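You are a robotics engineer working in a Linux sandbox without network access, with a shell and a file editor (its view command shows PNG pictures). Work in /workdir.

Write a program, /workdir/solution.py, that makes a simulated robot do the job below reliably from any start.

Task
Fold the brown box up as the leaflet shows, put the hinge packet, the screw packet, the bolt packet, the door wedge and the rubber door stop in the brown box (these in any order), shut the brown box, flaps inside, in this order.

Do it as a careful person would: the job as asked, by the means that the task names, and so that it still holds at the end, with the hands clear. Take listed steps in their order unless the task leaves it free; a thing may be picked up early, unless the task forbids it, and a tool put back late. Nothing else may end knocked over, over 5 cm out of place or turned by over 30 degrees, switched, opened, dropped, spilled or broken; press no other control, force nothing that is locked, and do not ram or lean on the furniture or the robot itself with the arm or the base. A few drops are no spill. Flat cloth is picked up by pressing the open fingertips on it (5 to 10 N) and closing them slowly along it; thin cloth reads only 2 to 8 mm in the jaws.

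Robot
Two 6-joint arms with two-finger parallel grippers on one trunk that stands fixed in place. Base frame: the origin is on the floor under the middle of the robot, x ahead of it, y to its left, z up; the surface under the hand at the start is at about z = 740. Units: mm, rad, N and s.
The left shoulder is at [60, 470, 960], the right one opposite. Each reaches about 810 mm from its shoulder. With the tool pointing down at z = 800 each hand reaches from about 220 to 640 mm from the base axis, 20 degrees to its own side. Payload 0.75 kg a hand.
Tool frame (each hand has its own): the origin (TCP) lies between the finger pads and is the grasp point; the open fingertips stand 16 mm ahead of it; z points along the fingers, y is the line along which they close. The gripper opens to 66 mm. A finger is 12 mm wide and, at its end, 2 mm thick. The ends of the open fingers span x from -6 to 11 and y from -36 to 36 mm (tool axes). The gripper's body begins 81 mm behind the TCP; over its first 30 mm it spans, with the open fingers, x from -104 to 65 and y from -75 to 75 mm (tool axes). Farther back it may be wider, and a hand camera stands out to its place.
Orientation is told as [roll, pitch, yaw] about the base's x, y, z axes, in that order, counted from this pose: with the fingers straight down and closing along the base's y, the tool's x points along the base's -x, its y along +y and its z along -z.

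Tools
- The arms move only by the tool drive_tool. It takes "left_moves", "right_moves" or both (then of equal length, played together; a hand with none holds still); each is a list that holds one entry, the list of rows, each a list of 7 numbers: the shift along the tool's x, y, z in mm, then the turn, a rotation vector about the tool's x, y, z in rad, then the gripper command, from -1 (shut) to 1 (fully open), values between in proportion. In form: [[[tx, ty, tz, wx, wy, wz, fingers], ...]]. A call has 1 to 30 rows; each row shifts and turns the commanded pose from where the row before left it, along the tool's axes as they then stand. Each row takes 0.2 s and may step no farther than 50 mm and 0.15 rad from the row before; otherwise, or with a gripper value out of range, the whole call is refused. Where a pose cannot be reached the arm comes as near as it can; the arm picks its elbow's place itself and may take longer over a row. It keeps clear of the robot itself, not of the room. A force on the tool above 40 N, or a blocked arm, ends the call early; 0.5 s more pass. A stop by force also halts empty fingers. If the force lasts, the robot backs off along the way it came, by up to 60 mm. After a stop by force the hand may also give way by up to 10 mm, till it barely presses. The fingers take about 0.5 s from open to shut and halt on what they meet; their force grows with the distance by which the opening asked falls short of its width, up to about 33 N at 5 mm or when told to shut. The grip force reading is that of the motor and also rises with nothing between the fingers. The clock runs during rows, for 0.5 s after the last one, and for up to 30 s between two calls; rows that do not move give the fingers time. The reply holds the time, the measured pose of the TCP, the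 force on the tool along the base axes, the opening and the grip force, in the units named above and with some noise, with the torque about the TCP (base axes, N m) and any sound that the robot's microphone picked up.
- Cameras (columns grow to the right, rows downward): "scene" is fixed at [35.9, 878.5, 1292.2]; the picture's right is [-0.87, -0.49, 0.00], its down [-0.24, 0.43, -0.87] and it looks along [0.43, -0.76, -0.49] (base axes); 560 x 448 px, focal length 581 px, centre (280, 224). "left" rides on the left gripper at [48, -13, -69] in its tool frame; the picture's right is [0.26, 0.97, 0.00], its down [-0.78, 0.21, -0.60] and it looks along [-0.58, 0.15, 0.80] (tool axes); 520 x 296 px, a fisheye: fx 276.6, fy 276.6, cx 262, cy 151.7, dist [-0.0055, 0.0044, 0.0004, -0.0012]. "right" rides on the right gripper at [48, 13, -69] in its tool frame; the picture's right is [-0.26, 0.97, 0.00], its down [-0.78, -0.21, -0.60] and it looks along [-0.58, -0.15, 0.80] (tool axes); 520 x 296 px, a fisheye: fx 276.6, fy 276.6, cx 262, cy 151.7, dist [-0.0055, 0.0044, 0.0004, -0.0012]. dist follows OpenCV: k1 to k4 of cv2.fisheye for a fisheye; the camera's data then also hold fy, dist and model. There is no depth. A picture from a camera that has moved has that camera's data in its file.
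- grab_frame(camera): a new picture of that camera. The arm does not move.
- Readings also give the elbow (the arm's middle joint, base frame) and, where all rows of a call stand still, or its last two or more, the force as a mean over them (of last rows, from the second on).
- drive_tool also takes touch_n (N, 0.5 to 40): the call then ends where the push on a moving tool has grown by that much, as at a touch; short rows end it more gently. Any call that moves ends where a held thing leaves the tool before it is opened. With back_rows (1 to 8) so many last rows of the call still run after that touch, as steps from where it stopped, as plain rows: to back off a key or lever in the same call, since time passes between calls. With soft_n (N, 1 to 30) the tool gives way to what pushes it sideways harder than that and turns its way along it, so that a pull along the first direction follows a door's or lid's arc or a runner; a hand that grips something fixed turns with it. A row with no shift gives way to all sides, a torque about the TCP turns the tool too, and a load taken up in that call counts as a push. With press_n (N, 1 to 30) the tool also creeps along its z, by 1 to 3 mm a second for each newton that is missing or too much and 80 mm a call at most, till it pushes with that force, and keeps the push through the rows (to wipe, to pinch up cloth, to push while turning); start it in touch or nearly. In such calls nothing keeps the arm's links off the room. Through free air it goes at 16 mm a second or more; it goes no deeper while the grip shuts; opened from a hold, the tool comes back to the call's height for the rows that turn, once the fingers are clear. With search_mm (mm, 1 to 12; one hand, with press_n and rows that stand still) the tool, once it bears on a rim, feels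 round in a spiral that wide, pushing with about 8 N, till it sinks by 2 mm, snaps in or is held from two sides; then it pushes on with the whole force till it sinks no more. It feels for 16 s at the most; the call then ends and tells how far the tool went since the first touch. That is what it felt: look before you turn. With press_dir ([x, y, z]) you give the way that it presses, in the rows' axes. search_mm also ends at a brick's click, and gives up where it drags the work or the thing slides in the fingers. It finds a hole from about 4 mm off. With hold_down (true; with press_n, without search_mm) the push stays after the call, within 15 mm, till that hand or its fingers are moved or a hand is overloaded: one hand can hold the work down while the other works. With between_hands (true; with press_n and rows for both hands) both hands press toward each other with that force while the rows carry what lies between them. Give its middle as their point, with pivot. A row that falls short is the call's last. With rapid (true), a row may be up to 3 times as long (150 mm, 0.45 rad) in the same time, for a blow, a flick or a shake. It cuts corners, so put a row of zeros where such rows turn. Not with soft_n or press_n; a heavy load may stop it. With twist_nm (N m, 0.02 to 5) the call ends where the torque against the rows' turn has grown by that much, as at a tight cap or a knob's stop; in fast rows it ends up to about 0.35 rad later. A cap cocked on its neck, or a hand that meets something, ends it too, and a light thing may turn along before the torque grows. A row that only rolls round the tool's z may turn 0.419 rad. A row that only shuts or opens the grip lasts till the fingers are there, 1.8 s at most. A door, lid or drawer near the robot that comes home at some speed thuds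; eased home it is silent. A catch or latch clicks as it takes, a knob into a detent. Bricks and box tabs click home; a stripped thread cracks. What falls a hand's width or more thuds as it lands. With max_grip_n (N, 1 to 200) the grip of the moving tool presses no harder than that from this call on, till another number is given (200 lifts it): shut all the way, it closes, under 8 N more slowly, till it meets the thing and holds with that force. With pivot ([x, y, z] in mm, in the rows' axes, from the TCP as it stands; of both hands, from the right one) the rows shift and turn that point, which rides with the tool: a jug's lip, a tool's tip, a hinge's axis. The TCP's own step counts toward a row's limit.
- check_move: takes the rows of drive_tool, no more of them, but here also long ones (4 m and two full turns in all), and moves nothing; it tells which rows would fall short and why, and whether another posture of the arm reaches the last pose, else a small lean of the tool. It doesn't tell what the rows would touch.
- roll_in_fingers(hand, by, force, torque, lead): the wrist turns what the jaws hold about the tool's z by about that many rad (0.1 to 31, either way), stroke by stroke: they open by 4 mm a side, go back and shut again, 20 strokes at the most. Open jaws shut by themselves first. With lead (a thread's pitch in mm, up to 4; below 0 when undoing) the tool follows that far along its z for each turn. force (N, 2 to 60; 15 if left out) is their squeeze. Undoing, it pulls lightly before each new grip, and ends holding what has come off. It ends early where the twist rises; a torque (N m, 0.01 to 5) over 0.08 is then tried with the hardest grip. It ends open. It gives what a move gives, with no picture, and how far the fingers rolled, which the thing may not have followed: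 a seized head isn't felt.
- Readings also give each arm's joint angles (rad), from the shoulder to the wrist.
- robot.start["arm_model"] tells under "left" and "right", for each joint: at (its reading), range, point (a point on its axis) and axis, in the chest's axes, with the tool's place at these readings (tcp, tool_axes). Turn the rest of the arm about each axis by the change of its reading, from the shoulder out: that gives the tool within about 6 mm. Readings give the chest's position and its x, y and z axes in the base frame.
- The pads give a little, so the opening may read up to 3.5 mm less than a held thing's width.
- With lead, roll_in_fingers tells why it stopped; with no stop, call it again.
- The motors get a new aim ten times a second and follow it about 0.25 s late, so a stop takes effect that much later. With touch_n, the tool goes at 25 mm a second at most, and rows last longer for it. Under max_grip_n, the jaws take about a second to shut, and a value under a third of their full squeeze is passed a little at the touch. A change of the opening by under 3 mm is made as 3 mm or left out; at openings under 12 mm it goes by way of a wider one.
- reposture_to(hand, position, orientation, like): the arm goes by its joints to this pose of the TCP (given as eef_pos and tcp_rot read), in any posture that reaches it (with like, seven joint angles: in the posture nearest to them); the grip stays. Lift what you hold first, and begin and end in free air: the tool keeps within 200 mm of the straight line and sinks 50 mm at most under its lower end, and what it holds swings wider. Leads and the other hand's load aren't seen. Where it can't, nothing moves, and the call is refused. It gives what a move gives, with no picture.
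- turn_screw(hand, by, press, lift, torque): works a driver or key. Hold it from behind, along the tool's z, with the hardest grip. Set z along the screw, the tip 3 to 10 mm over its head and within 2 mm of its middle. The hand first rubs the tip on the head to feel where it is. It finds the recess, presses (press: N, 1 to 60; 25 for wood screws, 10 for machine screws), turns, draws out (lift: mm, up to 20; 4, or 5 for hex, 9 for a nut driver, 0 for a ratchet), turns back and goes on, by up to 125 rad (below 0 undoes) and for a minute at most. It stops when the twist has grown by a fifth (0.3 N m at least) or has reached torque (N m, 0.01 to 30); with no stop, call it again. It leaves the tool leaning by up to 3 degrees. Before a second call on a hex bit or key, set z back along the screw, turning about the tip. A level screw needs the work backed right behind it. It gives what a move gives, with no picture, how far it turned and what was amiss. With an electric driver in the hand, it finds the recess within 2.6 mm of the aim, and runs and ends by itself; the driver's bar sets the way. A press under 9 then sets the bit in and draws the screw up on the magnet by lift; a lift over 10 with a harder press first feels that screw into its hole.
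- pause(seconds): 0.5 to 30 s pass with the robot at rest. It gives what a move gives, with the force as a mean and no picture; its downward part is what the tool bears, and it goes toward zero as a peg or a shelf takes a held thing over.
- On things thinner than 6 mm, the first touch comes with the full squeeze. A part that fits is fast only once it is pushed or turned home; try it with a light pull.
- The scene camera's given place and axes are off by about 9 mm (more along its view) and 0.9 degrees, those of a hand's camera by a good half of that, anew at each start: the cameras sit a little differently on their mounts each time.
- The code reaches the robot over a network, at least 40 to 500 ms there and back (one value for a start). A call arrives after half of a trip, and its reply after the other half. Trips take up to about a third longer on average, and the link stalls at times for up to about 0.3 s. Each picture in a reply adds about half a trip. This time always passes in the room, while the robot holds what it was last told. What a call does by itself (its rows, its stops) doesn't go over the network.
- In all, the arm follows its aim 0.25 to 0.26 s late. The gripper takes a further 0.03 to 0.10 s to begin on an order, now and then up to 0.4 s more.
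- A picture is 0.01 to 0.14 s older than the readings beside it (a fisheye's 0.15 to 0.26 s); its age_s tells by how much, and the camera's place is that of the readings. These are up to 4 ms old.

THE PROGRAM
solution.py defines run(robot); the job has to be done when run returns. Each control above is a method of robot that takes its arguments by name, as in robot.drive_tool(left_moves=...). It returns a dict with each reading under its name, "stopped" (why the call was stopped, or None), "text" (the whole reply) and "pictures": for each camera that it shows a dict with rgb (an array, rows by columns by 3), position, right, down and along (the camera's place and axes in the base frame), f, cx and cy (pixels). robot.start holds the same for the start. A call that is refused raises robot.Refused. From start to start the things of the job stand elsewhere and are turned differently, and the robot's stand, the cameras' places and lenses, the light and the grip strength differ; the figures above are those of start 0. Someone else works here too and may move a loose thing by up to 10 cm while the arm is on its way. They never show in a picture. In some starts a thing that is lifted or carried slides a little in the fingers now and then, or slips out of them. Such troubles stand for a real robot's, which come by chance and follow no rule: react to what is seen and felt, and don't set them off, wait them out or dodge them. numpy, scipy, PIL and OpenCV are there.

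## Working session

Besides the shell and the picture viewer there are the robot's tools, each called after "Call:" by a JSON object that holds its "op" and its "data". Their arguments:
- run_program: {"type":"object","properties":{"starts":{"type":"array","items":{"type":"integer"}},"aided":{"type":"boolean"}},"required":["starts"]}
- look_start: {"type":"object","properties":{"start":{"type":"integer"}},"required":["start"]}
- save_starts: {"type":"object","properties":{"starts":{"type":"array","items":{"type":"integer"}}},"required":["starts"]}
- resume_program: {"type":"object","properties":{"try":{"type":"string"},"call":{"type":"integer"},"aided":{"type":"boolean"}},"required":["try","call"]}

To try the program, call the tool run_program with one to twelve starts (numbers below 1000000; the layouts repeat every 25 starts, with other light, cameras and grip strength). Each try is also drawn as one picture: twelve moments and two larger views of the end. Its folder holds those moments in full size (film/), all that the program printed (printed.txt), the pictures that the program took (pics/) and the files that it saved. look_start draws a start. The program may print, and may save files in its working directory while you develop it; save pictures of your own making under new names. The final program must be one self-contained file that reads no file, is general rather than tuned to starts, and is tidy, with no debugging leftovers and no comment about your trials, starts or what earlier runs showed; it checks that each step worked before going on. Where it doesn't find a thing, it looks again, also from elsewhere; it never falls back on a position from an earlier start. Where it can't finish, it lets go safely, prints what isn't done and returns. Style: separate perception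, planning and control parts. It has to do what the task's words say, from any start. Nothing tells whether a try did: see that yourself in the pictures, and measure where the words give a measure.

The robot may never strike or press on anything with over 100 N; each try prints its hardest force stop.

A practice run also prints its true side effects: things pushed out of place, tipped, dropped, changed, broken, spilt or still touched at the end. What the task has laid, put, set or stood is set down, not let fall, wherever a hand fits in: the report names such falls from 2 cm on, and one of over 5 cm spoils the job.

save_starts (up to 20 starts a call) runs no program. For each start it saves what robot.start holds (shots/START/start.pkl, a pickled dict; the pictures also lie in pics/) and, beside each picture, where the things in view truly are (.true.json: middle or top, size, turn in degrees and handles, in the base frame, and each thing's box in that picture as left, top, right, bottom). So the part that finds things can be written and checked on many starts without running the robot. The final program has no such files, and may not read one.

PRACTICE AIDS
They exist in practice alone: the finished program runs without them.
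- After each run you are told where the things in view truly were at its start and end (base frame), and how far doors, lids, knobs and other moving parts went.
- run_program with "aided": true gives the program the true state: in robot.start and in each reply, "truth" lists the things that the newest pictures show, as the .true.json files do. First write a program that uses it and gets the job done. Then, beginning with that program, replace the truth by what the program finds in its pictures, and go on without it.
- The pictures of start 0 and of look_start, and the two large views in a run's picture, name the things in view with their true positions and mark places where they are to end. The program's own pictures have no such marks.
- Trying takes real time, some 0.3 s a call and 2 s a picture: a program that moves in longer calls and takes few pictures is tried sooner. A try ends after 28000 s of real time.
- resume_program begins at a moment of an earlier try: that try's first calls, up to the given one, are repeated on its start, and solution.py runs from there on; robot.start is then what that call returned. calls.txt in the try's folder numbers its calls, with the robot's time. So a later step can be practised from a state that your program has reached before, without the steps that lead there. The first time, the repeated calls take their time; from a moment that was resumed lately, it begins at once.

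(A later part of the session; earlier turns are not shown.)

```bash
cd /workdir && cat src/d_vision.py
```

```text
# ======================================================================================
# Perception
# ======================================================================================

def stated_camera(picture):
    u, _, v = np.linalg.svd(np.column_stack([picture[axis] for axis in ('right', 'down', 'along')]))
    return Pose(vec(*picture['position']), u @ v)


def sample(image, pixels):
    return map_coordinates(image, [pixels[..., 1], pixels[..., 0]], order=1, mode='nearest')


def ramp(value, low, high):
    return np.clip((value - low) / (high - low), 0, 1)


class View:
    """One picture of a hand camera and where it was taken from."""

    def __init__(self, picture, arm, opening=OPEN):
        self.arm, self.lens = arm, picture
        self.joints = arm.inverse(stated_camera(picture).then(arm.mount.inverse()))
        self.camera = arm.true_camera(self.joints)
        self.clear = self._beside_fingers(picture['rgb'].shape[:2], opening)
        rgb = picture['rgb'].astype(np.float32)
        red, blue = rgb[..., 0], rgb[..., 2]
        red += ramp(red, 244, 252) * np.maximum(0, np.minimum(1.4 * blue - red, 1.2 * (red - blue)))     # overexposed card
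        self.rgb = cv2.GaussianBlur(rgb, (0, 0), 0.7)
        self.grey = self.rgb.mean(2)
        warmth = self.rgb[..., 0] - self.rgb[..., 2]
        level = np.median(self.grey[warmth >= np.percentile(warmth, 92)])
        self.brightness = self.grey / level
        self.warmth = warmth / level
        self.chroma = warmth / (self.grey + 0.35 * level)
        self.light = np.log(self.brightness + 0.05)

    def tool_pixels(self, points):
        return self.project(self.arm.mount.nudged(self.arm.errors[10:]).inward(points))

    def _beside_fingers(self, shape, opening):
        """1 where the picture is not hidden by the hand's own fingers, else 0."""
        back = np.linspace(0, 78, 7)[:, None]
        outline = np.vstack([(vec(8.2, 0, 16) + back * vec(0.255, 0.3, -1))[::-1],
                             vec(-2, 0, 16) + back * vec(-0.18, 0, -1), vec(0, 30, -75)]) + Y * opening / 2
        hidden = np.zeros(shape, np.uint8)
        for sign in (1, -1):
            cv2.fillPoly(hidden, [np.int32(self.tool_pixels(outline * [1, sign, 1]))], 1)
        return np.pad(1.0 - cv2.dilate(hidden, np.ones((13, 13)))[4:-4, 4:-4], 4)

    def project(self, points):
        """Pixels of points given in the camera's frame."""
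        radius = np.hypot(points[..., 0], points[..., 1]) + 1e-9
        angle = np.arctan2(radius, points[..., 2])
        bent = angle * np.polyval([*self.lens['dist'][::-1], 1], angle ** 2)
        return points[..., :2] * (self.lens['f'] * bent / radius)[..., None] + (self.lens['cx'], self.lens['cy'])

    def pixels(self, points):
        return self.project(self.camera.inward(points))

    def on_plane(self, pixels, height):
        """Where the rays of these pixels meet a level plane."""
        flat = (np.asarray(pixels, float) - (self.lens['cx'], self.lens['cy'])) / self.lens['f']
        bent = np.linalg.norm(flat, axis=-1, keepdims=True) + 1e-9
        angle = bent / np.polyval([*self.lens['dist'][::-1], 1], bent ** 2)
        rays = np.concatenate([flat / bent * np.sin(angle), np.cos(angle)], -1) @ self.camera.axes.T
        return self.camera.origin + rays * (height - self.camera.origin[2]) / np.minimum(rays[..., 2:], -1e-3)


class Edges:
    """The edges of the box that a view should show: outlines, edges between two faces, and creases."""

    OUTLINE, BETWEEN, CREASE = range(3)

    def __init__(self, view, box, panels=NAMES, in_picture=True):
        self.view, shape = view, Shape(box.angles)
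        eye = box.pose.inward(view.camera.origin)
        chosen = np.flatnonzero(np.isin(EDGE_PANEL, [NAMES.index(name) for name in panels]))
        if in_picture:
            chosen = chosen[sample(view.clear, view.pixels(box.pose.outward(shape.edge_points(chosen)))) > 0.5]
        points, own = shape.edge_points(chosen), EDGE_PANEL[chosen]
        depth = np.linalg.norm(points - eye, axis=1)
        across = np.cross(shape.edge_tangents(chosen), points - eye)
        across *= (depth / view.lens['f'] / (np.linalg.norm(across, axis=1) + 1e-9))[:, None]
        far_a, near_a, near_b, far_b = (shape.trace(eye, points + across * px) for px in (-3, -0.4, 0.4, 3))
        seen = (np.minimum(near_a[1], near_b[1]) > depth - 3) & ((near_a[0] == own) | (near_b[0] == own))
        card = np.array([hit[0] >= 0 for hit in (far_a, near_a, near_b, far_b)])
        outline = (card[0] == card[1]) & (card[2] == card[3]) & (card[1] != card[2])

        def unlike(a, b):
            with np.errstate(invalid='ignore'):
                return (np.sum(a[2] * b[2], 1) < 0.9) | ((a[0] != b[0]) & (np.abs(a[1] - b[1]) > 8))

        between = card.all(0) & unlike(near_a, near_b) & unlike(far_a, far_b)
        crease = card.all(0) & EDGE_CREASE[chosen] & ~unlike(far_a, far_b) & (far_a[2][:, 2] > 0.95) \
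            & (EDGE_POINT[chosen, 2] > 0)
        keep = seen & (outline | between | crease)
        self.chosen = chosen[keep]
        self.kind = np.select([outline, between], [self.OUTLINE, self.BETWEEN], self.CREASE)[keep]
        self.points = points[keep]
        self.across = (across * np.where(card[1], 1, -1)[:, None])[keep]        # one pixel long, off the card
        self.scale = view.lens['f'] / depth[keep]                               # pixels per mm

    def in_picture(self, box):
        """Pixels of the edge points and the unit normals there."""
        points = Shape(box.angles).edge_points(self.chosen)
        at, beside, ahead = (self.view.pixels(box.pose.outward(points + shift)) for shift in
                             (0, self.across, Shape(box.angles).edge_tangents(self.chosen)))
        normals = (ahead - at)[:, ::-1] * (1, -1)
        normals *= (np.sign(np.sum(normals * (beside - at), 1)) / (np.linalg.norm(normals, axis=1) + 1e-9))[:, None]
        return at, normals

    def strength(self, at, normals, offsets):
        """How much each place along each normal looks like its kind of edge; 1 is a clear edge."""
        view, result = self.view, np.zeros((len(at), len(offsets)))
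        for kind in np.unique(self.kind):
            mine = self.kind == kind

            def read(image, shift):
                return sample(image, at[mine, None] + normals[mine, None] * (offsets + shift)[..., None])

            if kind == self.OUTLINE:
                value = (read(view.warmth, -1) - read(view.warmth, 1)) / 0.12 \
                    * ramp(read(view.chroma, -2) - read(view.chroma, 2), 0.04, 0.12) * ramp(read(view.brightness, 3), 0.2, 0.3)
            elif kind == self.BETWEEN:
                value = np.abs(read(view.light, -1) - read(view.light, 1)) / 0.12 \
                    * ramp(np.minimum(read(view.chroma, -2.5), read(view.chroma, 2.5)), 0.12, 0.2)
            else:
                mm = self.scale[mine, None]
                value = (np.minimum(read(view.light, -4 * mm), read(view.light, 4 * mm))
                         - (read(view.light, -mm) + read(view.light, mm)) / 2) / 0.04
            result[mine] = value * (read(view.clear, 0) > 0.5)
        return result

    def match(self, box, window):
        """The best edge near each point: its pixel, the normal and a weight."""
        at, normals = self.in_picture(box)
        offsets = np.linspace(-window, window, 2 * int(min(window * 4, 24)) + 1)
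        strength = self.strength(at, normals, offsets)
        best = (np.maximum(strength, 0) * (1 - 0.3 * (offsets / window) ** 2)).argmax(1)
        weight = ramp(strength[np.arange(len(at)), best], 0.3, 0.9) * (np.abs(offsets[best]) < window)
        weight *= vec(1, 0.5, 0.4 * (window < 5))[self.kind]
        return at + normals * offsets[best, None], normals, weight

    def unhidden(self, box):
        """Which points have nothing dark, such as the other hand, before or behind them."""
        at, normals = self.in_picture(box)
        return np.minimum(*(sample(self.view.brightness, at + normals * px) for px in (-3, 3))) > 0.27

    def support(self, box, window=1.5):
        """For each point, how clearly the picture has an edge there (0 to 1)."""
        at, normals = self.in_picture(box)
        return ramp(self.strength(at, normals, np.linspace(-window, window, 5)).max(1), 0.3, 0.9)


Fit = namedtuple('Fit', 'box covariance support count')


def refine(view, box, hinges=(), spread=(20, 20, 2, 0.005, 0.005, 0.1), windows=(8, 5, 3, 2), panels=NAMES):
    """Fit the box's pose and some hinge angles to the edges near the given guess.

    `spread` is how far the pose may be off (shifts and turns in the box's own axes), `hinges` how far their angles.
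    """
    hinges = dict(hinges)
    spread = np.r_[spread, list(hinges.values())]
    x = np.zeros(len(spread))

    def moved(x):
        return Box(box.pose.nudged(x[:6]), {**box.angles, **{h: box.angles.get(h, 0) + d for h, d in zip(hinges, x[6:])}})

    information = np.diag(spread ** -2.0)
    for window in windows:
        edges = Edges(view, moved(x), panels)
        if len(edges.chosen) < 12:
            return Fit(box, np.diag(spread ** 2), 0.0, 0)
        found, normals, weight = edges.match(moved(x), window)

        def misses(x):
            trial = moved(x)
            return np.sum((view.pixels(trial.pose.outward(Shape(trial.angles).edge_points(edges.chosen))) - found) * normals, 1)

        miss = misses(x)
        steps = np.r_[[0.05] * 3, [2e-4] * 3, [0.05] * len(hinges)]
        slope = np.column_stack([(misses(x + step) - miss) / step.sum() for step in np.diag(steps)])
        change = np.zeros(len(x))
        for tolerance in np.geomspace(window, max(0.5, window / 6), 6):
            trust = weight / (1 + ((miss + slope @ change) / tolerance) ** 2) / max(1.0, window / 3) ** 2
            information = slope.T @ (slope * trust[:, None]) + np.diag(spread ** -2.0)
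            change = -np.linalg.solve(information, slope.T @ (trust * miss) + x / spread ** 2)
        x += change
    support = edges.support(moved(x))[(edges.kind == Edges.OUTLINE) & edges.unhidden(moved(x))]
    return Fit(moved(x), np.linalg.inv(information), support.sum() / max(1, len(support)), support.sum())


def search(view, box, shift, yaws, step, panels=NAMES, best=1):
    """Guesses from sliding and turning the box over the table till its outline lies on the card's."""
    edges = Edges(view, box, panels, in_picture=shift < 30)
    outline = np.flatnonzero(edges.kind == Edges.OUTLINE)
    outline = outline[::max(1, len(outline) // 110)]
    margin = (edges.across * edges.scale[:, None])[outline] * step * 0.7
    probes = np.stack([edges.points[outline] - margin, edges.points[outline] + margin])
    grid = np.arange(-(shift // step), shift // step + 1) * step
    shifts = np.array([(x, y, 0) for x in grid for y in grid])
    guesses = []
    for yaw in yaws:
        axes = turn(UP, yaw) @ box.pose.axes
        pixels = view.pixels((probes @ axes.T + box.pose.origin)[None] + shifts[:, None, None])
        column, row = np.moveaxis(np.clip(pixels.round().astype(int), 0, np.array(view.grey.shape[::-1]) - 1), -1, 0)
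        chroma, clear = view.chroma[row, column], view.clear[row, column].min(1)
        scores = np.sum((ramp(chroma[:, 0] - chroma[:, 1], 0.03, 0.12) - 0.35) * clear, 1)
        guesses.append((scores.max(), Box(Pose(box.pose.origin + shifts[scores.argmax()], axes), box.angles)))
    return [guess for _, guess in sorted(guesses, key=lambda pair: -pair[0])[:best]]


def find_flat_blank(view):
    """The flat blank anywhere before the robot, seen from an arm that is not calibrated yet."""
    middle = vec(0, 70, 0)
    fits = []
    for heading in range(0, 360, 20):
        axes = turn(UP, heading)
        start = Box(Pose(vec(410, 0, TABLE) - axes @ middle, axes), {})
        for guess in search(view, start, 220, (-7, 0, 7), 14):
            fits.append(refine(view, guess, spread=(30, 30, 15, 0.06, 0.06, 0.2), windows=(24, 16, 10)))
    fits = sorted(fits, key=lambda fit: -fit.count)[:4]
    fits = [refine(view, fit.box, spread=(30, 30, 15, 0.06, 0.06, 0.2), windows=(10, 6, 4, 2)) for fit in fits]
    return max(fits, key=lambda fit: fit.count * fit.support)



def scan_hinge(view, box, hinge, low, high):
    """The box with that angle of a hinge for which the picture shows most of its panel's edges."""
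    def score(angle):
        trial = Box(box.pose, {**box.angles, hinge: angle})
        edges = Edges(view, trial, family([hinge]))
        if not len(edges.chosen):
            return 0
        worth = vec(1, 0.6, 0)[edges.kind] * edges.unhidden(trial)
        return np.sum((edges.support(trial) - 0.45) * worth) - ((angle - box.angles.get(hinge, 0)) / 25) ** 2

    return Box(box.pose, {**box.angles, hinge: max(np.arange(low, high + 1, 2.5), key=score)})


def locate_box(view, box, doubts, shift):
    """The box near where it is expected; `doubts` gives the range of each hinge whose angle is not known."""
    box = Box(Pose.on_table(*box.pose.origin[:2], box.pose.yaw), box.angles)
    steady = [name for name in NAMES if name not in family(doubts)]
    step = 2 + shift / 12
    yaws = np.arange(-(shift // step // 2), shift // step // 2 + 1) * step * 0.6
    fits = [refine(view, guess, windows=(2 * step + 2, 6, 4, 2), panels=steady)
            for guess in search(view, box, shift, yaws, step, steady, best=2)]
    box = max(fits, key=lambda fit: fit.count * fit.support).box
    for hinge, (low, high) in doubts.items():
        box = scan_hinge(view, box, hinge, low, high)
    hinges = {name: 5.0 if name in doubts else 1.5 for name in NAMES if name in doubts or box.angles.get(name)}
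    return refine(view, box, hinges, windows=(4, 3, 2))


LOOSE = (30, 30, 15, 0.06, 0.06, 0.2)


def track_flat_blank(view, pose, shift):
    """The flat blank near where it is expected, with all six degrees of freedom left to the picture."""
    guesses = search(view, Box(pose, {}), shift, np.linspace(-shift / 6, shift / 6, 5), shift / 7, best=2)
    fits = [refine(view, guess, spread=LOOSE, windows=(shift / 3 + 4, 10, 6, 4, 2, 2)) for guess in guesses]
    return max(fits, key=lambda fit: fit.count * fit.support)


class Calibration:
    """Finds the arms' misreadings from many views of the blank while it lies still."""

    SPREAD = np.r_[[0.035] * 6, 0.003, 0.005, 0.015, 0.015, [4.0] * 3, [0.008] * 3]
    PLAY = np.diag(np.r_[[0.7] * 3, [0.002] * 3] ** 2)

    def __init__(self, arms):
        self.arms, self.sightings, self.fingertips, self.blank = arms, [], [], None

    def add(self, view, fit):
        seen = view.camera.inverse().then(fit.box.pose)
        whitening = np.linalg.inv(np.linalg.cholesky(fit.covariance * 4 + self.PLAY))
        self.sightings.append((view, seen, whitening))
        self.blank = self.blank or Pose.on_table(*fit.box.pose.origin[:2], fit.box.pose.yaw)
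        self.solve()

    def add_fingertips(self, arm):
        """The fingertips' corners, as they stand out dark against what the views have had behind them."""
        views = [view for view, _, _ in self.sightings if view.arm is arm]
        background = np.percentile([view.brightness for view in views], 80, axis=0)
        for y, way in ((-34.0, (1, -1)), (32.6, (-0.3, -1))):
            corner = vec(8.2, y * arm.side, 16)
            left, top = views[0].tool_pixels(corner).astype(int) - 24
            window = background[top:top + 49, left:left + 49]
            dark = np.argwhere(window < np.percentile(window, [2, 75]).mean())[:, ::-1]
            found = dark[np.argmax(dark @ (way[0] * arm.side, way[1]))]
            if found.min() > 0 and found.max() < 48:
                self.fingertips.append((views[0], corner, found + (left, top)))
        self.solve()

    def misses(self):
        rows = []
        for view, seen, whitening in self.sightings:
            off = view.arm.true_camera(view.joints).then(seen).inverse().then(self.blank)
            rows.append(whitening @ np.r_[off.origin, cv2.Rodrigues(off.axes)[0].ravel()])
        return np.array(rows)

    def solve(self):
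        def residuals(x):
            self.blank = Pose.on_table(*x[:3])
            for arm, errors in zip(self.arms, x[3:].reshape(-1, 16)):
                arm.errors = errors * self.SPREAD
            tips = [(view.tool_pixels(corner) - pixel) / 1.2 for view, corner, pixel in self.fingertips]
            return np.concatenate([self.misses().ravel(), x[3:], *tips])

        start = np.concatenate([self.blank.origin[:2], [self.blank.yaw], *(arm.errors / self.SPREAD for arm in self.arms)])
        residuals(least_squares(residuals, start, loss='soft_l1', f_scale=2, max_nfev=8).x)


def likeness(view, name):
    """A picture that is high where the colour is that of a fitting, and the levels at which to cut it."""
    red, green, blue = np.moveaxis(np.log(view.rgb + 12), -1, 0)
    yellow = np.minimum(red, green) - blue - 2 * np.maximum(red - green, 0)
    return {'hinge packet': (blue - red, (0.05, 0.2, 0.35)),
            'bolt packet': (green - np.maximum(red, blue), (0.06, 0.11, 0.17)),
            'screw packet': (yellow, (0.2, 0.35, 0.5)),
            'door wedge': ((red - blue) * (yellow < 0.3), np.arange(0.34, 0.95, 0.06)),
            'rubber door stop': (-view.light * (view.chroma < 0.2), np.arange(0.5, 1.5, 0.15))}[name]


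def fit_outline(view, outline, corners, floor):
    """The pose on a level floor in which a convex thing has this outline, and the misfit in pixels."""
    ways = np.array([(cos(a), sin(a)) for a in range(0, 360, 10)])
    wanted = (outline @ ways.T).max(0)
    origin = view.on_plane((outline.min(0) + outline.max(0)) / 2, floor + corners[:, 2].max() / 2)
    origin[2], yaw = floor, 0.0
    for span, step in ((180, 10), (180, 6), (5, 0.5)):
        yaws = yaw + np.arange(-span, span, step)
        turned = np.array([corners @ turn(UP, each).T for each in yaws])
        reach, along_x, along_y = ((view.pixels(turned + origin + shift) @ ways.T).max(1) for shift in (0, X, Y))
        slope = np.stack([along_x - reach, along_y - reach, np.ones_like(reach)], -1)
        steps = np.linalg.solve(slope.mT @ slope + np.diag([1e-6, 1e-6, 12]), slope.mT @ (wanted - reach)[..., None])
        misfit = np.sqrt(np.mean((wanted - reach - (slope @ steps)[..., 0]) ** 2, 1))
        best = misfit.argmin()
        origin, yaw = origin + np.r_[np.clip(steps[best, :2, 0], -40, 40), 0], yaws[best]
    return Pose(origin, turn(UP, yaw)), misfit[best]


def find_fitting(view, name, floor=TABLE):
    """The named fitting if the view shows all of it, else None."""
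    image, levels = likeness(view, name)
    full_area = np.prod(np.ptp(STANCES[name][0].corners, axis=0)[:2])
    found = []
    for level in levels:
        mask = cv2.morphologyEx((image > level).astype(np.uint8), cv2.MORPH_CLOSE, np.ones((3, 3)))
        for contour in cv2.findContours(mask, cv2.RETR_LIST, cv2.CHAIN_APPROX_NONE)[0]:
            if len(contour) < 40 or cv2.contourArea(contour, True) > 0:
                continue
            hull = cv2.convexHull(contour)
            outline, area = hull[:, 0].astype(float), cv2.contourArea(hull)
            spot = view.on_plane(outline.mean(0), floor + 10)
            scale = view.lens['f'] / np.linalg.norm(spot - view.camera.origin)
            if scale < 0.5 or not 0.3 < area / scale ** 2 / full_area < 2.2 or sample(view.clear, outline).min() < 0.5 \
                    or cv2.contourArea(contour) < 0.8 * area * (name not in PACKETS) or not on_the_table(spot):
                continue
            if name == 'door wedge' and is_printed(view, outline):
                continue
            for rarity, stance in enumerate(STANCES[name]):
                pose, misfit = fit_outline(view, outline, stance.corners, floor)
                found.append((misfit / (0.7 + 0.6 * scale) * (1.6 if rarity else 1), Fitting(name, stance, pose)))
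    misfit, fitting = min(found, key=lambda pair: pair[0], default=(np.inf, None))
    DEBUG.append(misfit)
    return fitting if misfit < 1.2 else None


def is_printed(view, outline):
    """Whether a brown shape has white paper around it, like the drawings on the leaflet."""
    middle = outline.mean(0)
    around = sample(view.rgb[..., 2], middle + 2 * (outline - middle))
    return np.percentile(around, 65) > 0.95 * np.percentile(sample(view.rgb[..., 0], middle + 0.5 * (outline - middle)), 80)


def on_the_table(point):
    return 150 < point[0] < 800 and abs(point[1]) < 750
DEBUG=[]
```

```bash
cd /workdir && sed -n 1,290p src/e_plan.py
```

```text
# ======================================================================================
# Planning
# ======================================================================================

Goal = namedtuple('Goal', 'point axes offset force opening')
Call = namedtuple('Call', 'settle options')
TUCKED = 108                    # the angle at which the flap of the lid passes behind the front wall


def tool_of(goal):
    return Pose(goal.point - goal.axes @ goal.offset, goal.axes)


class Script:
    """Rows for one hand, cut into calls. It begins with a pose that the hand reaches through free air.

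    Each row puts the point `offset` of the tool at `point` and has it push with `force`.
    They are given in the script's frame and kept in the base frame.
    """

    def __init__(self, frame, point, axes, opening=OPEN, offset=TIP, force=(0, 0, 0)):
        self.frame, self.steps = frame, []
        self._add(Goal(vec(*point), axes, vec(*offset), vec(*force), opening))

    def _add(self, goal):
        self.last, frame = goal, self.frame
        self.steps.append(goal._replace(point=frame.outward(goal.point), axes=frame.axes @ goal.axes,
                                        force=frame.axes @ goal.force))

    def to(self, point=None, axes=None, opening=None, force=None, offset=None, pace=1.0, rows=1):
        """A straight move; what is left out stays as it is."""
        old = self.last
        new = Goal(*(was if wanted is None else np.array(wanted, float)
                     for was, wanted in zip(old, (point, axes, offset, force, opening))))
        twist = rotvec_of(old.axes.T @ new.axes)
        length = max(np.linalg.norm(new.point - old.point), np.linalg.norm(new.offset - old.offset))
        count = int(np.ceil(max(rows, length / (35 * pace), np.linalg.norm(twist) / (0.131 * pace),
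                                np.linalg.norm(new.force - old.force) / 4) - 0.05))
        for u in np.arange(1, count + 1) / count:
            self._add(Goal(*(a + (b - a) * u for a, b in zip(old, new)))._replace(axes=old.axes @ rotation(twist * u)))
        return self

    def by(self, shift, **how):
        return self.to(self.last.point + shift, **how)

    def grip(self):
        return self.to(opening=0, rows=3).to(rows=2).call()

    def call(self, **options):
        self.steps.append(Call(False, options))
        return self

    def settle(self):
        """End the call and correct the hand's aim by where it has come to rest, which is in free air."""
        self.steps.append(Call(True, {}))
        return self

    @property
    def goals(self):
        return [step for step in self.steps if isinstance(step, Goal)]


# ---- What the arms can reach

GRIPPER_BODY = np.array([(x, y * s, -81.0) for x, y in ((20, 75), (-20, 75), (65, 35), (-104, 30)) for s in (1, -1)])
JOINT_MARGIN = vec(0.05, 0.02, 0.05, 0.08, 0.08, 0.08)


def joint_path(arm, script):
    """The joint angles along a script, or None if the arm cannot follow it."""
    path = []
    for goal in script.goals:
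        tool = tool_of(goal)
        q = arm.inverse(tool) - arm.errors[:6]
        x, _, z = tool.outward(GRIPPER_BODY).T
        off_trunk = (x > np.where(z < 960, 180, 145)).all()
        off_leaflet = (x < max(595, goal.point[0]) + 0.45 * (z - TABLE)).all()
        smooth = q[4] > 0.17 and (not path or np.abs(q - path[-1]).max() < 0.5)
        if not (arm.stretch(tool) < 588 and off_trunk and off_leaflet and smooth
                and (q > arm.LOWEST + JOINT_MARGIN).all() and (q < arm.HIGHEST - JOINT_MARGIN).all()):
            return None
        path.append(q)


def choose(arm, write, orientations, both_rolls=True, roll=0.0):
    """The script for the first orientation that the arm can follow, with the wrist rolled nearest to `roll`."""
    for axes in orientations:
        scripts = [write(each) for each in (axes, rolled(axes))[:1 + both_rolls]]
        paths = [(joint_path(arm, script), script) for script in scripts]
        efforts = [(np.abs(path[:, 5] - roll).max(), script) for path, script in paths if path is not None]
        if efforts:
            return min(efforts, key=lambda pair: pair[0])[1]
    raise OutOfReach(f'the {arm.name} hand cannot reach')


def swung(axes, most, step=4):
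    """An orientation, then ever farther swung about the line along which the fingers close."""
    return [turn(axes[:, 1], angle) @ axes for angle in sorted(np.arange(-most, most + 1, step), key=abs)]


def leaned(arm, frame, point, axes, most, step=4):
    """An orientation, then ever more leaning toward the shoulder or away from the trunk."""
    ways = [np.cross(UP, way) @ frame.axes for way in (arm.shoulder - frame.outward(point), X)]
    return [axes] + [turn(way, angle) @ axes for angle in range(step, most + 1, step) for way in ways]


def fingertip(axes, way, opening):
    """The lowest corner of the fingertip that lies toward `way`, in the tool frame."""
    return TIP + (-np.clip(axes[2, 0] * 100, -5, 5), np.sign(axes[:, 1] @ way) * (opening / 2 + 1), 0)


def aim_camera(arm, frame, target, distance, axes):
    sight = axes @ unit((-0.38, 0.15 * arm.side, 1))
    return Script(frame, target - sight * distance + axes @ (TIP - arm.mount.origin), axes).to().call()


def plan_look(arm, frame, target, axes, distance, roll=0.0, both_rolls=True):
    orientations = leaned(arm, frame, target, axes, 40)
    return choose(arm, lambda each: aim_camera(arm, frame, target, distance, each), orientations, both_rolls, roll)


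def plan_calibration(arm, blank, count):
    """Views of the flat blank from many sides and with many rolls of the wrist."""
    random, views = np.random.default_rng(0), []
    for spin in (0, -90, 90, -170, -45, 45, -135, 0, -90, 90)[:count]:
        for _ in range(200):
            axes = turn(X, random.uniform(-35, 35)) @ turn(Y, random.uniform(-35, 35)) @ turn(UP, spin * arm.side) @ DOWN
            target = blank.outward((random.uniform(-70, 70), random.uniform(-110, 240), 0))
            script = aim_camera(arm, BASE, target, random.uniform(220, 330), axes)
            path, (x, _, z) = joint_path(arm, script), script.last.point
            if path is not None and 260 < x < 520 and z > TABLE + 80 and path[0, 4] > 0.35:
                views.append((path[0, 5], script))
                break
    return [script for _, script in sorted(views, key=lambda pair: pair[0])]


# ---- Folding

Flap = namedtuple('Flap', 'hinge outward length')


def flap_of(name, along):
    """A flap of the lying blank, with the point of its hinge at which it is worked."""
    panel = PANELS[name]
    if name == 'wall top':
        return Flap(vec(along, -132, 0), panel.outward, 49.0)
    hinge = panel.hinge + np.abs(np.cross(panel.outward, UP)) * along
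    return Flap(hinge, panel.outward, ((panel.outline - hinge) @ panel.outward).max())


def rest_after(peak):
    """The angle to which a crease springs back."""
    return 0.63 * (peak - 17.5) + 1.3


def crease_stroke(length, angle, peak, first_tilt):
    """One finger stands on the card behind the crease while the other lifts the flap by its edge and bends it.

    Returns the standing finger's distance from the crease, and (tilt of the hand, angle of the flap, opening)
    for the part in which the edge sticks to the finger and for the part in which it slides.
    """
    stand = min(length + 6, 61 - length * cos(angle) - CARD * sin(angle))

    def state(tilt, bend):
        if bend <= 90 + tilt:
            return tilt, bend, length * cos(bend - tilt) + CARD * sin(bend - tilt) + stand * cos(tilt) - CARD * sin(tilt)
        return tilt, bend, (CARD + stand * sin(bend) + CARD * cos(bend)) / sin(bend - tilt)

    sticking, sliding = [], []
    for tilt in np.linspace(0, first_tilt if angle < 7 else 38, 9):
        bend = tilt + np.degrees(np.arcsin(min(1, sin(angle) + stand / length * sin(tilt))))
        sticking.append(state(tilt, bend))
        if bend - tilt >= 42:
            end = peak if stand > 0.72 * length else min(peak, 132)
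            for bend in np.linspace(bend, end, int(max(0, end - bend) / 8) + 2)[1:]:
                tilt = max(tilt, min(38, bend - 65)) if bend < 140 else np.interp(bend, (140, 155, 178), (38, 32, 7))
                sliding.append(state(tilt, bend))
            break
    return stand, sticking, sliding


def plan_crease(arm, frame, flap, angle, peak, first_tilt=24):
    """Returns the script of one stroke and how far it bends the flap."""
    stand, sticking, sliding = crease_stroke(flap.length, angle, peak, first_tilt)
    spot = flap.hinge - flap.outward * (stand + 1) + UP * 2 * CARD

    def write(axes):
        def hand(tilt, opening, squeeze=0):
            return dict(axes=turn(np.cross(flap.outward, UP), tilt) @ axes, opening=max(0, opening - squeeze),
                        offset=fingertip(axes, -flap.outward, opening))

        script = Script(frame, spot + UP * 75, **hand(-1, OPEN)).to(spot + UP * 18).settle()
        script.to(spot, force=-2 * UP, pace=0.15).to(force=-15 * UP).call()
        script.to(**hand(-1, sticking[0][2], 10))
        grip = 12 if angle < 7 else 9
        script.call(max_grip_n=grip)
        for tilt, _, opening in sticking[1:]:
            script.to(**hand(tilt, opening, 8), pace=0.46)
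        script.call(max_grip_n=grip)
        if sliding:
            for tilt, _, opening in sliding:
                script.to(**hand(tilt, opening, 2), pace=0.46, rows=2)
            script.to(rows=2).call(max_grip_n=18).to(force=-6 * UP)
            for tilt, bend, opening in sliding[::-1]:
                if bend < 135:
                    break
                script.to(**hand(tilt, opening), pace=0.6)
            script.to(**hand(4, opening), pace=0.6).to(**hand(4, OPEN), force=-3 * UP, rows=5)
        else:
            script.to(force=-6 * UP).to(**hand(max(sticking[-1][0] - 14, 0), OPEN), force=-2 * UP, rows=3)
        return script.to(spot + UP * 5, force=0 * UP).to(spot + UP * 75, **hand(5, OPEN)).call(max_grip_n=18)

    return choose(arm, write, swung(tool_axes(-UP, flap.outward), 40)), (sticking + sliding)[-1][1]


def plan_hold(arm, frame, y, away, opening=OPEN):
    """Press the card onto the table with a hand that leans away, its camera toward the other hand."""
    spot = vec(0, y, 2 * CARD)
    axes = tool_axes(-UP - away, X)
    axes = axes if axes[:, 0] @ away < 0 else rolled(axes)

    def write(axes):
        script = Script(frame, spot + UP * 90, axes, opening, TIP + X * 4).to(spot + UP * 18).settle()
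        return script.to(spot, force=-2 * UP, pace=0.15).to(force=-15 * UP).to().call()

    return choose(arm, write, swung(axes, 16), both_rolls=False)


def plan_overbend(arm, frame, flap, angle):
    """Sweep a standing wall as far inward as it goes, with the outer finger."""
    hinge, radius, peak = flap.hinge + UP * CARD, 42, 168

    def ray(bend):
        return flap.outward * cos(bend) + UP * sin(bend)

    def contact(bend):
        if bend >= 90:
            return hinge + ray(bend) * radius - ray(bend + 90) * CARD
        return hinge + ray(bend) * flap.length - ray(bend + 90) * CARD - UP * (flap.length - radius)

    def write(axes):
        beside = contact(angle) + flap.outward * 10
        script = Script(frame, beside + UP * 50, axes, offset=fingertip(axes, flap.outward, OPEN - 2))
        script.to(beside + UP * 22).settle().to(beside, pace=0.35).to(contact(angle), pace=0.17)
        for bend in np.linspace(angle, peak, int((peak - angle) / 6) + 2)[1:]:
            force = 4.8 * min(1, (bend - angle) / 65) + np.interp(bend, (140, 165), (0, 13.2))
            script.to(contact(bend), force=ray(bend + 90) * force)
        script.to(rows=3).call()
        for bend in np.linspace(peak, 105, 8)[1:]:
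            script.to(contact(bend), force=0 * UP)
        return script.to(contact(95) + flap.outward * 12).by(UP * 50).call()

    return choose(arm, write, swung(tool_axes(-UP, flap.outward), 40))


def plan_ear(arm, box, side, end, peak):
    """Pinch an ear of a standing side, swing it in beyond its place and bring it back."""
    name = sided('back ear' if end > 0 else 'front ear', side)
    hinge = vec(side * (SIDE_X + 32 * cos(box.angles[sided('side', side)])), end * EAR_Y, 33)
    angle = box.angles.get(name, 0)

    def write(axes):
        def at(bend):
            swing = turn(UP, bend * side * end)
            return hinge + swing @ Y * end * 38, swing @ axes

        point, entry = at(angle)
        script = Script(box.pose, point + UP * 60, entry, 40).to(point + UP * 32).settle().to(point, pace=0.4).grip()
        for bend in np.linspace(angle, peak, int((peak - angle) / 7.5) + 2)[1:]:
            script.to(*at(bend))
        script.to(rows=2).call()
        for bend in np.linspace(peak, 88, 12)[1:]:
            script.to(*at(bend))
        return script.to(opening=30, rows=3).by(UP * 60).call()

    return choose(arm, write, leaned(arm, box.pose, hinge, tool_axes(-UP, X), 3, 3))


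def front_ray(angle):
    return vec(0, -cos(angle), sin(angle))


def on_inner_wall(wall, folds, radius=44.7):
    """A point of the inner wall when the front wall and the two folds of its top have these angles."""
    return vec(0, -END_Y, CARD) + WALL * front_ray(wall) + 6.7 * front_ray(wall + folds / 2) + radius * front_ray(wall + folds)
```

```bash
cd /workdir && sed -n 290,540p src/e_plan.py; cat src/f_control.py
```

```text
def plan_roll(arm, frame, folds):
    """Lift the front wall by the inner wall, roll that over the ears and squeeze the two together."""
    def write(axes):
        def hand(tilt, opening):
            return dict(axes=turn(X, tilt) @ axes, opening=opening, offset=fingertip(axes, Y, opening))

        start = vec(0, on_inner_wall(0, folds)[1] - 18, 3)
        script = Script(frame, start + UP * 90, **hand(38, 0)).to(start + UP * 20).settle()
        script.to(start, pace=0.17).by(Y * 23, pace=0.17)
        for wall in range(0, 91, 5):
            bent, tilt = folds + np.interp(wall, (0, 10, 90), (10, 22, 25)), np.interp(wall, (15, 70), (38, 0))
            point = (on_inner_wall(wall, bent) - 3 * front_ray(wall + bent + 90)
                     - np.interp(wall, (0, 60, 90), (24, 22, 12.7)) * front_ray(min(wall + bent, 107 - tilt)))
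            script.to(np.maximum(point, (-np.inf, -np.inf, 3)), **hand(tilt, np.interp(wall, (50, 85), (0, OPEN))), pace=0.35)
        script.call()
        for bent in np.linspace(bent, 132, 12)[1:]:
            point = on_inner_wall(92, bent, 32) - 3 * front_ray(182 + bent)
            script.to(point, **hand(0, max(np.interp(bent, (80, 120), (OPEN, 0)), point[1] + 85)), pace=0.23)
        script.to((0, -49, 16), **hand(0, 32), force=-8 * UP, pace=0.12)
        script.to((0, -51, 6), **hand(0, 30), force=-6 * UP, pace=0.12).to(rows=2).call()
        script.to((0, -77, 8), opening=0, offset=TIP, force=2 * UP, rows=6).to(rows=3)
        script.to((0, -77, 6), force=-10 * UP).to(rows=3).call()
        return script.to((0, -77, 8), opening=40, force=0 * UP, rows=3).by(UP * 85).call()

    return choose(arm, write, swung(tool_axes(-UP, Y), 8))


def plan_seat_tabs(arm, frame):
    """Press on the top of the rolled wall, so that its tabs drop into their slots."""
    top = vec(0, -78, 52)

    def write(axes):
        script = Script(frame, top + UP * 45, axes).to(top + UP * 14).settle().to(top, pace=0.15)
        return script.to(force=-18 * UP).to(rows=2).to(force=0 * UP).by(UP * 45).call()

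    return choose(arm, write, swung(tool_axes(-UP, X), 8))


def plan_drag(arm, box, station):
    """Pinch a standing wall and slide the box to a station."""
    goal = box.pose.inverse().then(station)
    count = int(max(np.linalg.norm(goal.origin), abs(goal.yaw) * 3.5) / 15) + 1
    walls = [(flap_of(name, along), box.angles[name]) for along in (0, -45, 45)
             for name in ('front wall', 'right side', 'left side') if 60 < box.angles.get(name, 0) < 110]
    for wall, angle in walls:
        upward = wall.outward * cos(angle) + UP * sin(angle)
        point = wall.hinge + upward * 27 + (Y * 3.3 if wall.outward[1] else 0)

        def write(axes):
            script = Script(box.pose, point + UP * 65, axes, 44).to(point + UP * 38).settle().to(point, pace=0.4).grip()
            for u in np.arange(1, count + 1) / count:
                step = Pose(goal.origin * u, turn(UP, goal.yaw * u))
                script.to(step.outward(point), step.axes @ axes)
            return script.to(rows=2).to(opening=44, rows=3).by(UP * 65).call()

        try:
            return choose(arm, write, swung(tool_axes(-unit(upward + UP), wall.outward), 12))
        except OutOfReach:
            continue
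    raise OutOfReach(f'the {arm.name} hand finds no wall to drag the box by')


# ---- The lid

def back_ray(angle):
    return vec(0, cos(angle), sin(angle))


def on_lid(wall, lid, along, above=0.0):
    """A point `along` the lid from its hinge and `above` its inner face's middle plane."""
    return vec(0, END_Y, CARD) + WALL * back_ray(wall) + along * back_ray(wall + lid) + above * back_ray(wall + lid + 90)


def from_the_front(lean):
    """A hand that reaches in from the front wall's side, its camera on top."""
    axes = tool_axes(back_ray(lean - 90), X)
    return axes if axes[2, 0] > 0 else rolled(axes)


def plan_steady(arm, box, side):
    """Hold the box down by a side wall, clear of the lid's way."""
    point = vec(side * (SIDE_X + 33 * cos(box.angles[sided('side', side)])), -25, 34)

    def write(axes):
        script = Script(box.pose, point + UP * 65, axes, 30).to(point + UP * 35).settle()
        return script.to(point, pace=0.3).grip().to(force=-10 * UP).call()

    return choose(arm, write, swung(from_the_front(45), 12), both_rolls=False)


def plan_break_back_wall(arm, box, side):
    """Pinch a wing of the lying lid and swing lid and back wall up as one."""
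    angle, peak = max(0, box.angles.get('back wall', 0)), 65
    across = X * side * (WING_X + 14 * cos(box.angles[sided('lid wing', side)]))

    def write(axes):
        def at(bend):
            return on_lid(bend, 0, 80, 14) + across, turn(X, bend) @ axes

        point, entry = at(angle)
        script = Script(box.pose, point + UP * 80, entry, 36).to(point + UP * 42 - X * side * 5).settle()
        script.to(point, pace=0.35).grip()
        for bend in np.linspace(angle, peak, 16)[1:]:
            script.to(*at(bend))
        script.to(rows=2).call()
        for bend in np.linspace(peak, 28, 9)[1:]:
            script.to(*at(bend))
        return script.to(opening=40, rows=3).by(-script.last.axes[:, 2] * 70).call()

    axes = turn(Y, -10 * side) @ tool_axes(-back_ray(68), X)
    return choose(arm, write, swung(axes, 8))


def on_lid_outside(total):
    """Where the lid is pushed, when back wall and lid are bent by `total` together."""
    along = np.interp(total, (20, 90, 135), (120, 110, 95))
    return on_lid(min(total, 90), max(0, total - 90), along, -np.interp(total, (15, 30), (9, 3)))


def push_lid(script, start, end, force=2.5):
    """Add the rows that push the lid on from one angle to another."""
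    def tilt(total):
        return np.interp(total, (100, 160), (0, 18))

    axes = turn(X, -tilt(start)) @ script.last.axes
    for total in np.linspace(start, end, int(abs(end - start) / 4.5) + 2)[1:]:
        script.to(on_lid_outside(total), turn(X, tilt(total)) @ axes, force=back_ray(total + 90) * force)
    return script


def plan_raise_lid(arm, box, total):
    """Get behind the lid with shut fingers and push it up."""
    _, y, z = on_lid(box.angles['back wall'], box.angles.get('lid', 0), 115) - Y * END_Y
    start = np.degrees(np.arctan2(z, y))
    behind = on_lid_outside(start) + (0, 60, -20)

    def write(axes):
        script = Script(box.pose, behind * (1, 1, 0) + UP * (z + 110), axes, 0).to(behind).settle()
        return push_lid(script.to(on_lid_outside(start) - UP * 20), start, total, 2)

    return choose(arm, write, [tool_axes(-back_ray(45), Y)])


def on_flap(box, lid, flap, radius):
    """A point on the outside of the lid's flap and the normal into it."""
    wall = box.angles['back wall']
    normal = back_ray(wall + lid + flap + 90)
    return on_lid(wall, lid, LID) + radius * back_ray(wall + lid + flap) - CARD * normal, normal


def plan_tuck(arm, box):
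    """Bend the flap of the nearly shut lid in, so that it points behind the front wall."""
    lid, rest = box.angles['lid'], box.angles['lid flap']

    def write(axes):
        point, _ = on_flap(box, lid, rest, 25)
        script = Script(box.pose, point + (0, -45, 25), axes, offset=TIP + X * 5).to(point - Y * 14).settle()
        for flap in np.linspace(rest, TUCKED, 9):
            point, normal = on_flap(box, lid, flap, 25)
            script.to(point, force=normal * (flap - rest) / 6, pace=0.15)
        return script.to().call()

    return choose(arm, write, swung(from_the_front(35), 8), both_rolls=False)


def follow_flap(script, box, start, end):
    """Add the rows that keep the flap bent in while the lid comes down."""
    count = int((end - start) / 4.5) + 1
    for lid, radius in zip(np.linspace(start, end, count + 1)[1:], np.linspace(25, 20, count + 1)[1:]):
        script.to(on_flap(box, lid, TUCKED - (lid - start) / 2, radius)[0])
    return script


# ---- The fittings

WAYS = np.array([(cos(a), sin(a)) for a in range(0, 360, 5)])


def gap(a, b):
    """The distance between the convex hulls of two sets of points, seen from above; negative if they overlap."""
    return ((b[:, :2] @ WAYS.T).min(0) - (a[:, :2] @ WAYS.T).max(0)).max()


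def footprint(box):
    shape = Shape(box.angles)
    return box.pose.outward(np.vstack([shape.places[name].outward(panel.outline) for name, panel in PANELS.items()]))


Grasp = namedtuple('Grasp', 'point axes width')


def finger_prints(fitting, grasp, opening, height=20):
    """The room that each open finger takes up below a height."""
    return [fitting.pose.outward(grasp.point + np.array(
        [(x * (6 + 0.22 * up), sign * (opening / 2 + out * (2 + 0.3 * up)), -up)
         for x in (-1, 1) for out in (0, 1) for up in (0, height)]) @ grasp.axes.T) for sign in (1, -1)]


def grasps(fitting):
    """Ways to hold a fitting, in its own frame, the best first."""
    length, width, height = fitting.size
    if fitting.is_round:
        closings = [(turn(UP, angle - fitting.pose.yaw) @ X, width) for angle in range(0, 180, 15)]
    else:
        closings = [(Y, width)] + [(X, length)] * bool(length < 58 and fitting.name in PACKETS)
    point = vec(fitting.stance.hold, 0, max(4.0, height - 18))
    for swing in (0, 5, -5, 10, -10, 15, -15):
        for closing, span in closings:
            yield Grasp(point, turn(closing, swing) @ tool_axes(-UP, closing), span)


def plan_transfer(arm, fitting, targets, obstacles, height, way_in=()):
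    """Scripts to pick a fitting up and to set it down in one of the target poses, and its width in the fingers.

    `height` is how high it is carried; `way_in` are points that it passes on its way.
    """
    for grasp in grasps(fitting):
        opening = next((each for each in (OPEN, grasp.width + 16, grasp.width + 8) if each <= OPEN and all(
            gap(finger, obstacle) > 2 for finger in finger_prints(fitting, grasp, each) for obstacle in obstacles)), None)
        if opening is None:
            continue
        options = []
        for axes in (grasp.axes, rolled(grasp.axes)):
            pick = Script(fitting.pose, grasp.point + UP * 70, axes, opening).to(grasp.point + UP * 32).settle()
            pick.to(grasp.point, pace=0.3).to().call()
            path = joint_path(arm, pick)
            for target in targets if path is not None else ():
                above = grasp.point + UP * (TABLE + height - target.origin[2])
                place = Script(target, above, axes, 0).to().settle().to(grasp.point + UP * 8, pace=0.3)
                place.to(grasp.point, pace=0.12).to().call()
                end = joint_path(arm, place)
                if end is not None:
                    options.append((abs(path[0, 5]) + abs(end[0, 5] - path[0, 5]), pick, place, target))
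        if options:
            return (*min(options, key=lambda option: option[0])[1:], grasp.width)
    raise OutOfReach(f'the {arm.name} hand cannot take the {fitting.name}')


def plan_draw(arm, fitting, shift):
    """Press on a fitting with shut fingers and slide it."""
    top = fitting.pose.outward((fitting.stance.hold * (1.8 if fitting.size[2] < 25 else 0), 0, fitting.size[2]))

    def write(axes):
        script = Script(BASE, top + UP * 60, axes, 0).to(top + UP * 14).settle().to(top, pace=0.15)
        script.to(force=-6 * UP).by(shift, force=-6 * UP + unit(shift) * 2, pace=0.35).to().call()
        return script.to(force=0 * UP).by(UP * 60).call()

    return choose(arm, write, leaned(arm, BASE, top, tool_axes(-UP, np.cross(UP, shift)), 48))


# ======================================================================================
# Control
# ======================================================================================

class Blocked(Trouble):
    """A move was stopped by force or fell short."""


class Slipped(Trouble):
    """The carried thing left the fingers."""


class Hand:
    """Plays scripts on one arm, allowing for its misreadings, its give and its friction."""

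    STIFFNESS = vec(75, 250, 220, 50, 50, 20)                       # N m / rad
    FRICTION = vec(3.3, 1.1, 9, 2.8, 2.4, 6.4) / 1000               # rad by which a moving joint trails
    FRICTION_BY_LOAD = vec(0, 1.4, 0, 0, 0, 0) / 1000               # rad / N m
    DROOP = vec(0, -1.9, -3.4, -11.6, -11.7, 0) / 1000              # rad / N m
    FIRST_LEAD = vec(-2, -10, -9, 0, -1.5, 1.7) / 1000

    def __init__(self, rig, name):
        self.rig, self.name, self.arm = rig, name, Arm(name)
        self.carrying = False
        self.lead = np.zeros(6)
        self.goal = Goal(None, None, TIP, None, OPEN)
        self.resync()
        self.command = self.arm.forward(self.joints + self.FIRST_LEAD)

    def reading(self, what):
        return self.rig.reply[f'{self.name}_{what}']

    @property
    def read_pose(self):
        axes = Rotation.from_euler('xyz', self.reading('tcp_rot')).as_matrix() * [-1, 1, -1]
        return Pose(vec(*self.reading('eef_pos')), axes)

    @property
    def joints(self):
        return self.arm.inverse(self.read_pose)

    @property
    def tool(self):
        return self.arm.true_tool(self.joints)

    @property
    def miss(self):
        """How far the hand is off its goal."""
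        return self.tool.outward(self.goal.offset) - self.goal.point

    def resync(self):
        """Start afresh from where the hand is."""
        self.queue, self.command = [], self.read_pose
        self.adopt()

    def adopt(self):
        """Take the present pose as the goal."""
        self.goal = self.goal._replace(point=self.tool.outward(self.goal.offset), axes=self.tool.axes, force=np.zeros(3))

    def script(self, frame=BASE):
        """A script that goes on from the present goal."""
        goal = self.goal
        return Script(frame, frame.inward(goal.point), frame.axes.T @ goal.axes, goal.opening, goal.offset,
                      goal.force @ frame.axes)

    def _queue(self, goal):
        q = self.arm.joints_for(tool_of(goal))
        load = self.arm.gravity(q)
        friction = self.FRICTION + self.FRICTION_BY_LOAD * np.abs(load)
        self.lead = np.clip(self.lead + 2 * (q - self.arm.joints_for(tool_of(self.goal))), -friction, friction)
        wrench = np.r_[goal.force, np.cross(goal.axes @ goal.offset, goal.force)] / 1000
        give = self.arm.jacobian(q).T @ wrench / self.STIFFNESS
        self.queue.append((self.arm.forward(q + give + self.lead + self.DROOP * load), goal.opening))
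        self.goal = goal

    def _travel(self, goal):
        """Queue a move along a straight line in the joints, lifted where the fingertips would dip."""
        start, end, opening = tool_of(self.goal), tool_of(goal), self.goal.opening
        q0, q1 = self.arm.inverse(start), self.arm.inverse(end)
        angle = max(np.linalg.norm(rotvec_of(start.axes.T @ end.axes)), np.abs(q1 - q0).max())
        count = int(np.ceil(max(np.linalg.norm(end.origin - start.origin) / 38, angle / 0.13) - 1e-3))
        heights = start.outward(TIP)[2], end.outward(TIP)[2]
        for k in range(1, count):
            tool = self.arm.forward(q0 + (q1 - q0) * k / count)
            tip = tool.outward(TIP)
            tip[2] = max(tip[2], np.interp(k, (0, count), heights))
            tip[0] = np.clip(tip[0], min(280, start.origin[0], end.origin[0]), np.inf)
            self._queue(Goal(tip, tool.axes, TIP, np.zeros(3), np.interp(k, (0, min(count, 4)), (opening, goal.opening))))
        if count or opening != goal.opening:
            self._queue(goal)

    def prepare(self, script):
        """Queue a script that has no calls of its own."""
        self._travel(script.steps[0])
        for goal in script.goals[1:]:
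            self._queue(goal)

    def play(self, script):
        self._travel(script.steps[0])
        for step in script.steps[1:]:
            if isinstance(step, Goal):
                self._queue(step)
            else:
                self.rig.run(**step.options)
                if step.settle:
                    self.settle()
        self.rig.run()

    def settle(self):
        """Learn from where the hand has come to rest how far its command is off."""
        for _ in range(3):
            far = np.linalg.norm(self.miss) > 4
            error = self.joints - self.arm.joints_for(tool_of(self.goal))
            self.command = self.arm.forward(self.arm.inverse(self.command) + error * (0.9 if far else 0.6))
            if not far:
                return
            self._queue(self.goal)
            self.rig.run()

    def rows(self, waypoints):
        """Rows of drive_tool that lead from the commanded pose through the waypoints."""
        rows, at = [], self.command
        for pose, opening in waypoints:
            step = at.inverse().then(pose)
            rows.append([*map(float, step.origin), *map(float, rotvec_of(step.axes)),
                         float(np.clip(opening / 33 - 1, -1, 1))])
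            at = pose
        return rows

    def view(self):
        picture = self.rig.robot.grab_frame(camera=self.name)['pictures'][self.name]
        return View(picture, self.arm, self.reading('width'))


class Rig:
    """Both hands and the link to the robot."""

    def __init__(self, robot):
        self.robot, self.reply = robot, robot.start
        self.clicks = 0
        self.left, self.right = self.hands = Hand(self, 'left'), Hand(self, 'right')
        for hand in self.hands:
            hand.arm.mount = hand.read_pose.inverse().then(stated_camera(robot.start['pictures'][hand.name]))

    @staticmethod
    def _within_row_limits(hands):
        """The hands' queues, of one length, split where a step is too long for one row."""
        length = max(len(hand.queue) for hand in hands)
        paths = [[] for _ in hands]
        for k in range(length):
            ends = [hand.queue[min(k, len(hand.queue) - 1)] for hand in hands]
            starts = [path[-1][0] if path else hand.command for hand, path in zip(hands, paths)]
            steps = [(end.origin - start.origin, rotvec_of(start.axes.T @ end.axes))
                     for start, (end, _) in zip(starts, ends)]
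            parts = int(max(max(np.linalg.norm(shift) / 49, np.linalg.norm(twist) / 0.148) for shift, twist in steps)) + 1
            for path, start, (shift, twist), (_, opening) in zip(paths, starts, steps, ends):
                path += [(Pose(start.origin + shift * u, start.axes @ rotation(twist * u)), opening)
                         for u in np.arange(1, parts + 1) / parts]
        return paths

    def run(self, max_grip_n=200, **options):
        """Play what the hands have queued."""
        hands = [hand for hand in self.hands if hand.queue]
        while any(hand.queue for hand in hands):
            paths = self._within_row_limits(hands)
            moves = {f'{hand.name}_moves': [hand.rows(path[:30])] for hand, path in zip(hands, paths)}
            self.reply = self.robot.drive_tool(**moves, max_grip_n=max_grip_n, **options)
            self.clicks += str(self.reply.get('heard', '')).count('click')
            stop = self.reply['stopped']
            if stop:
                lost = 'left the tool' in stop
                if not lost or any(hand.carrying for hand in hands):
                    for hand in hands:
                        hand.resync()
                    raise (Slipped if lost else Blocked)(stop)
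                done = int(re.search(r'row (\d+)', stop).group(1))
                for hand, path in zip(hands, paths):
                    hand.command, hand.queue = hand.read_pose, path[min(done, len(path) - 1):]
                continue
            for hand, path in zip(hands, paths):
                hand.command, hand.queue = path[:30][-1][0], path[30:]
            short = [f'{key}: {value}' for key, value in self.reply.items() if 'out of reach' in key]
            if short:
                for hand in hands:
                    hand.resync()
                raise Blocked(short[0])

    def together(self, scripts):
        """Play a script for each hand at the same time."""
        for hand, script in scripts.items():
            hand.prepare(script)
        self.run()
```

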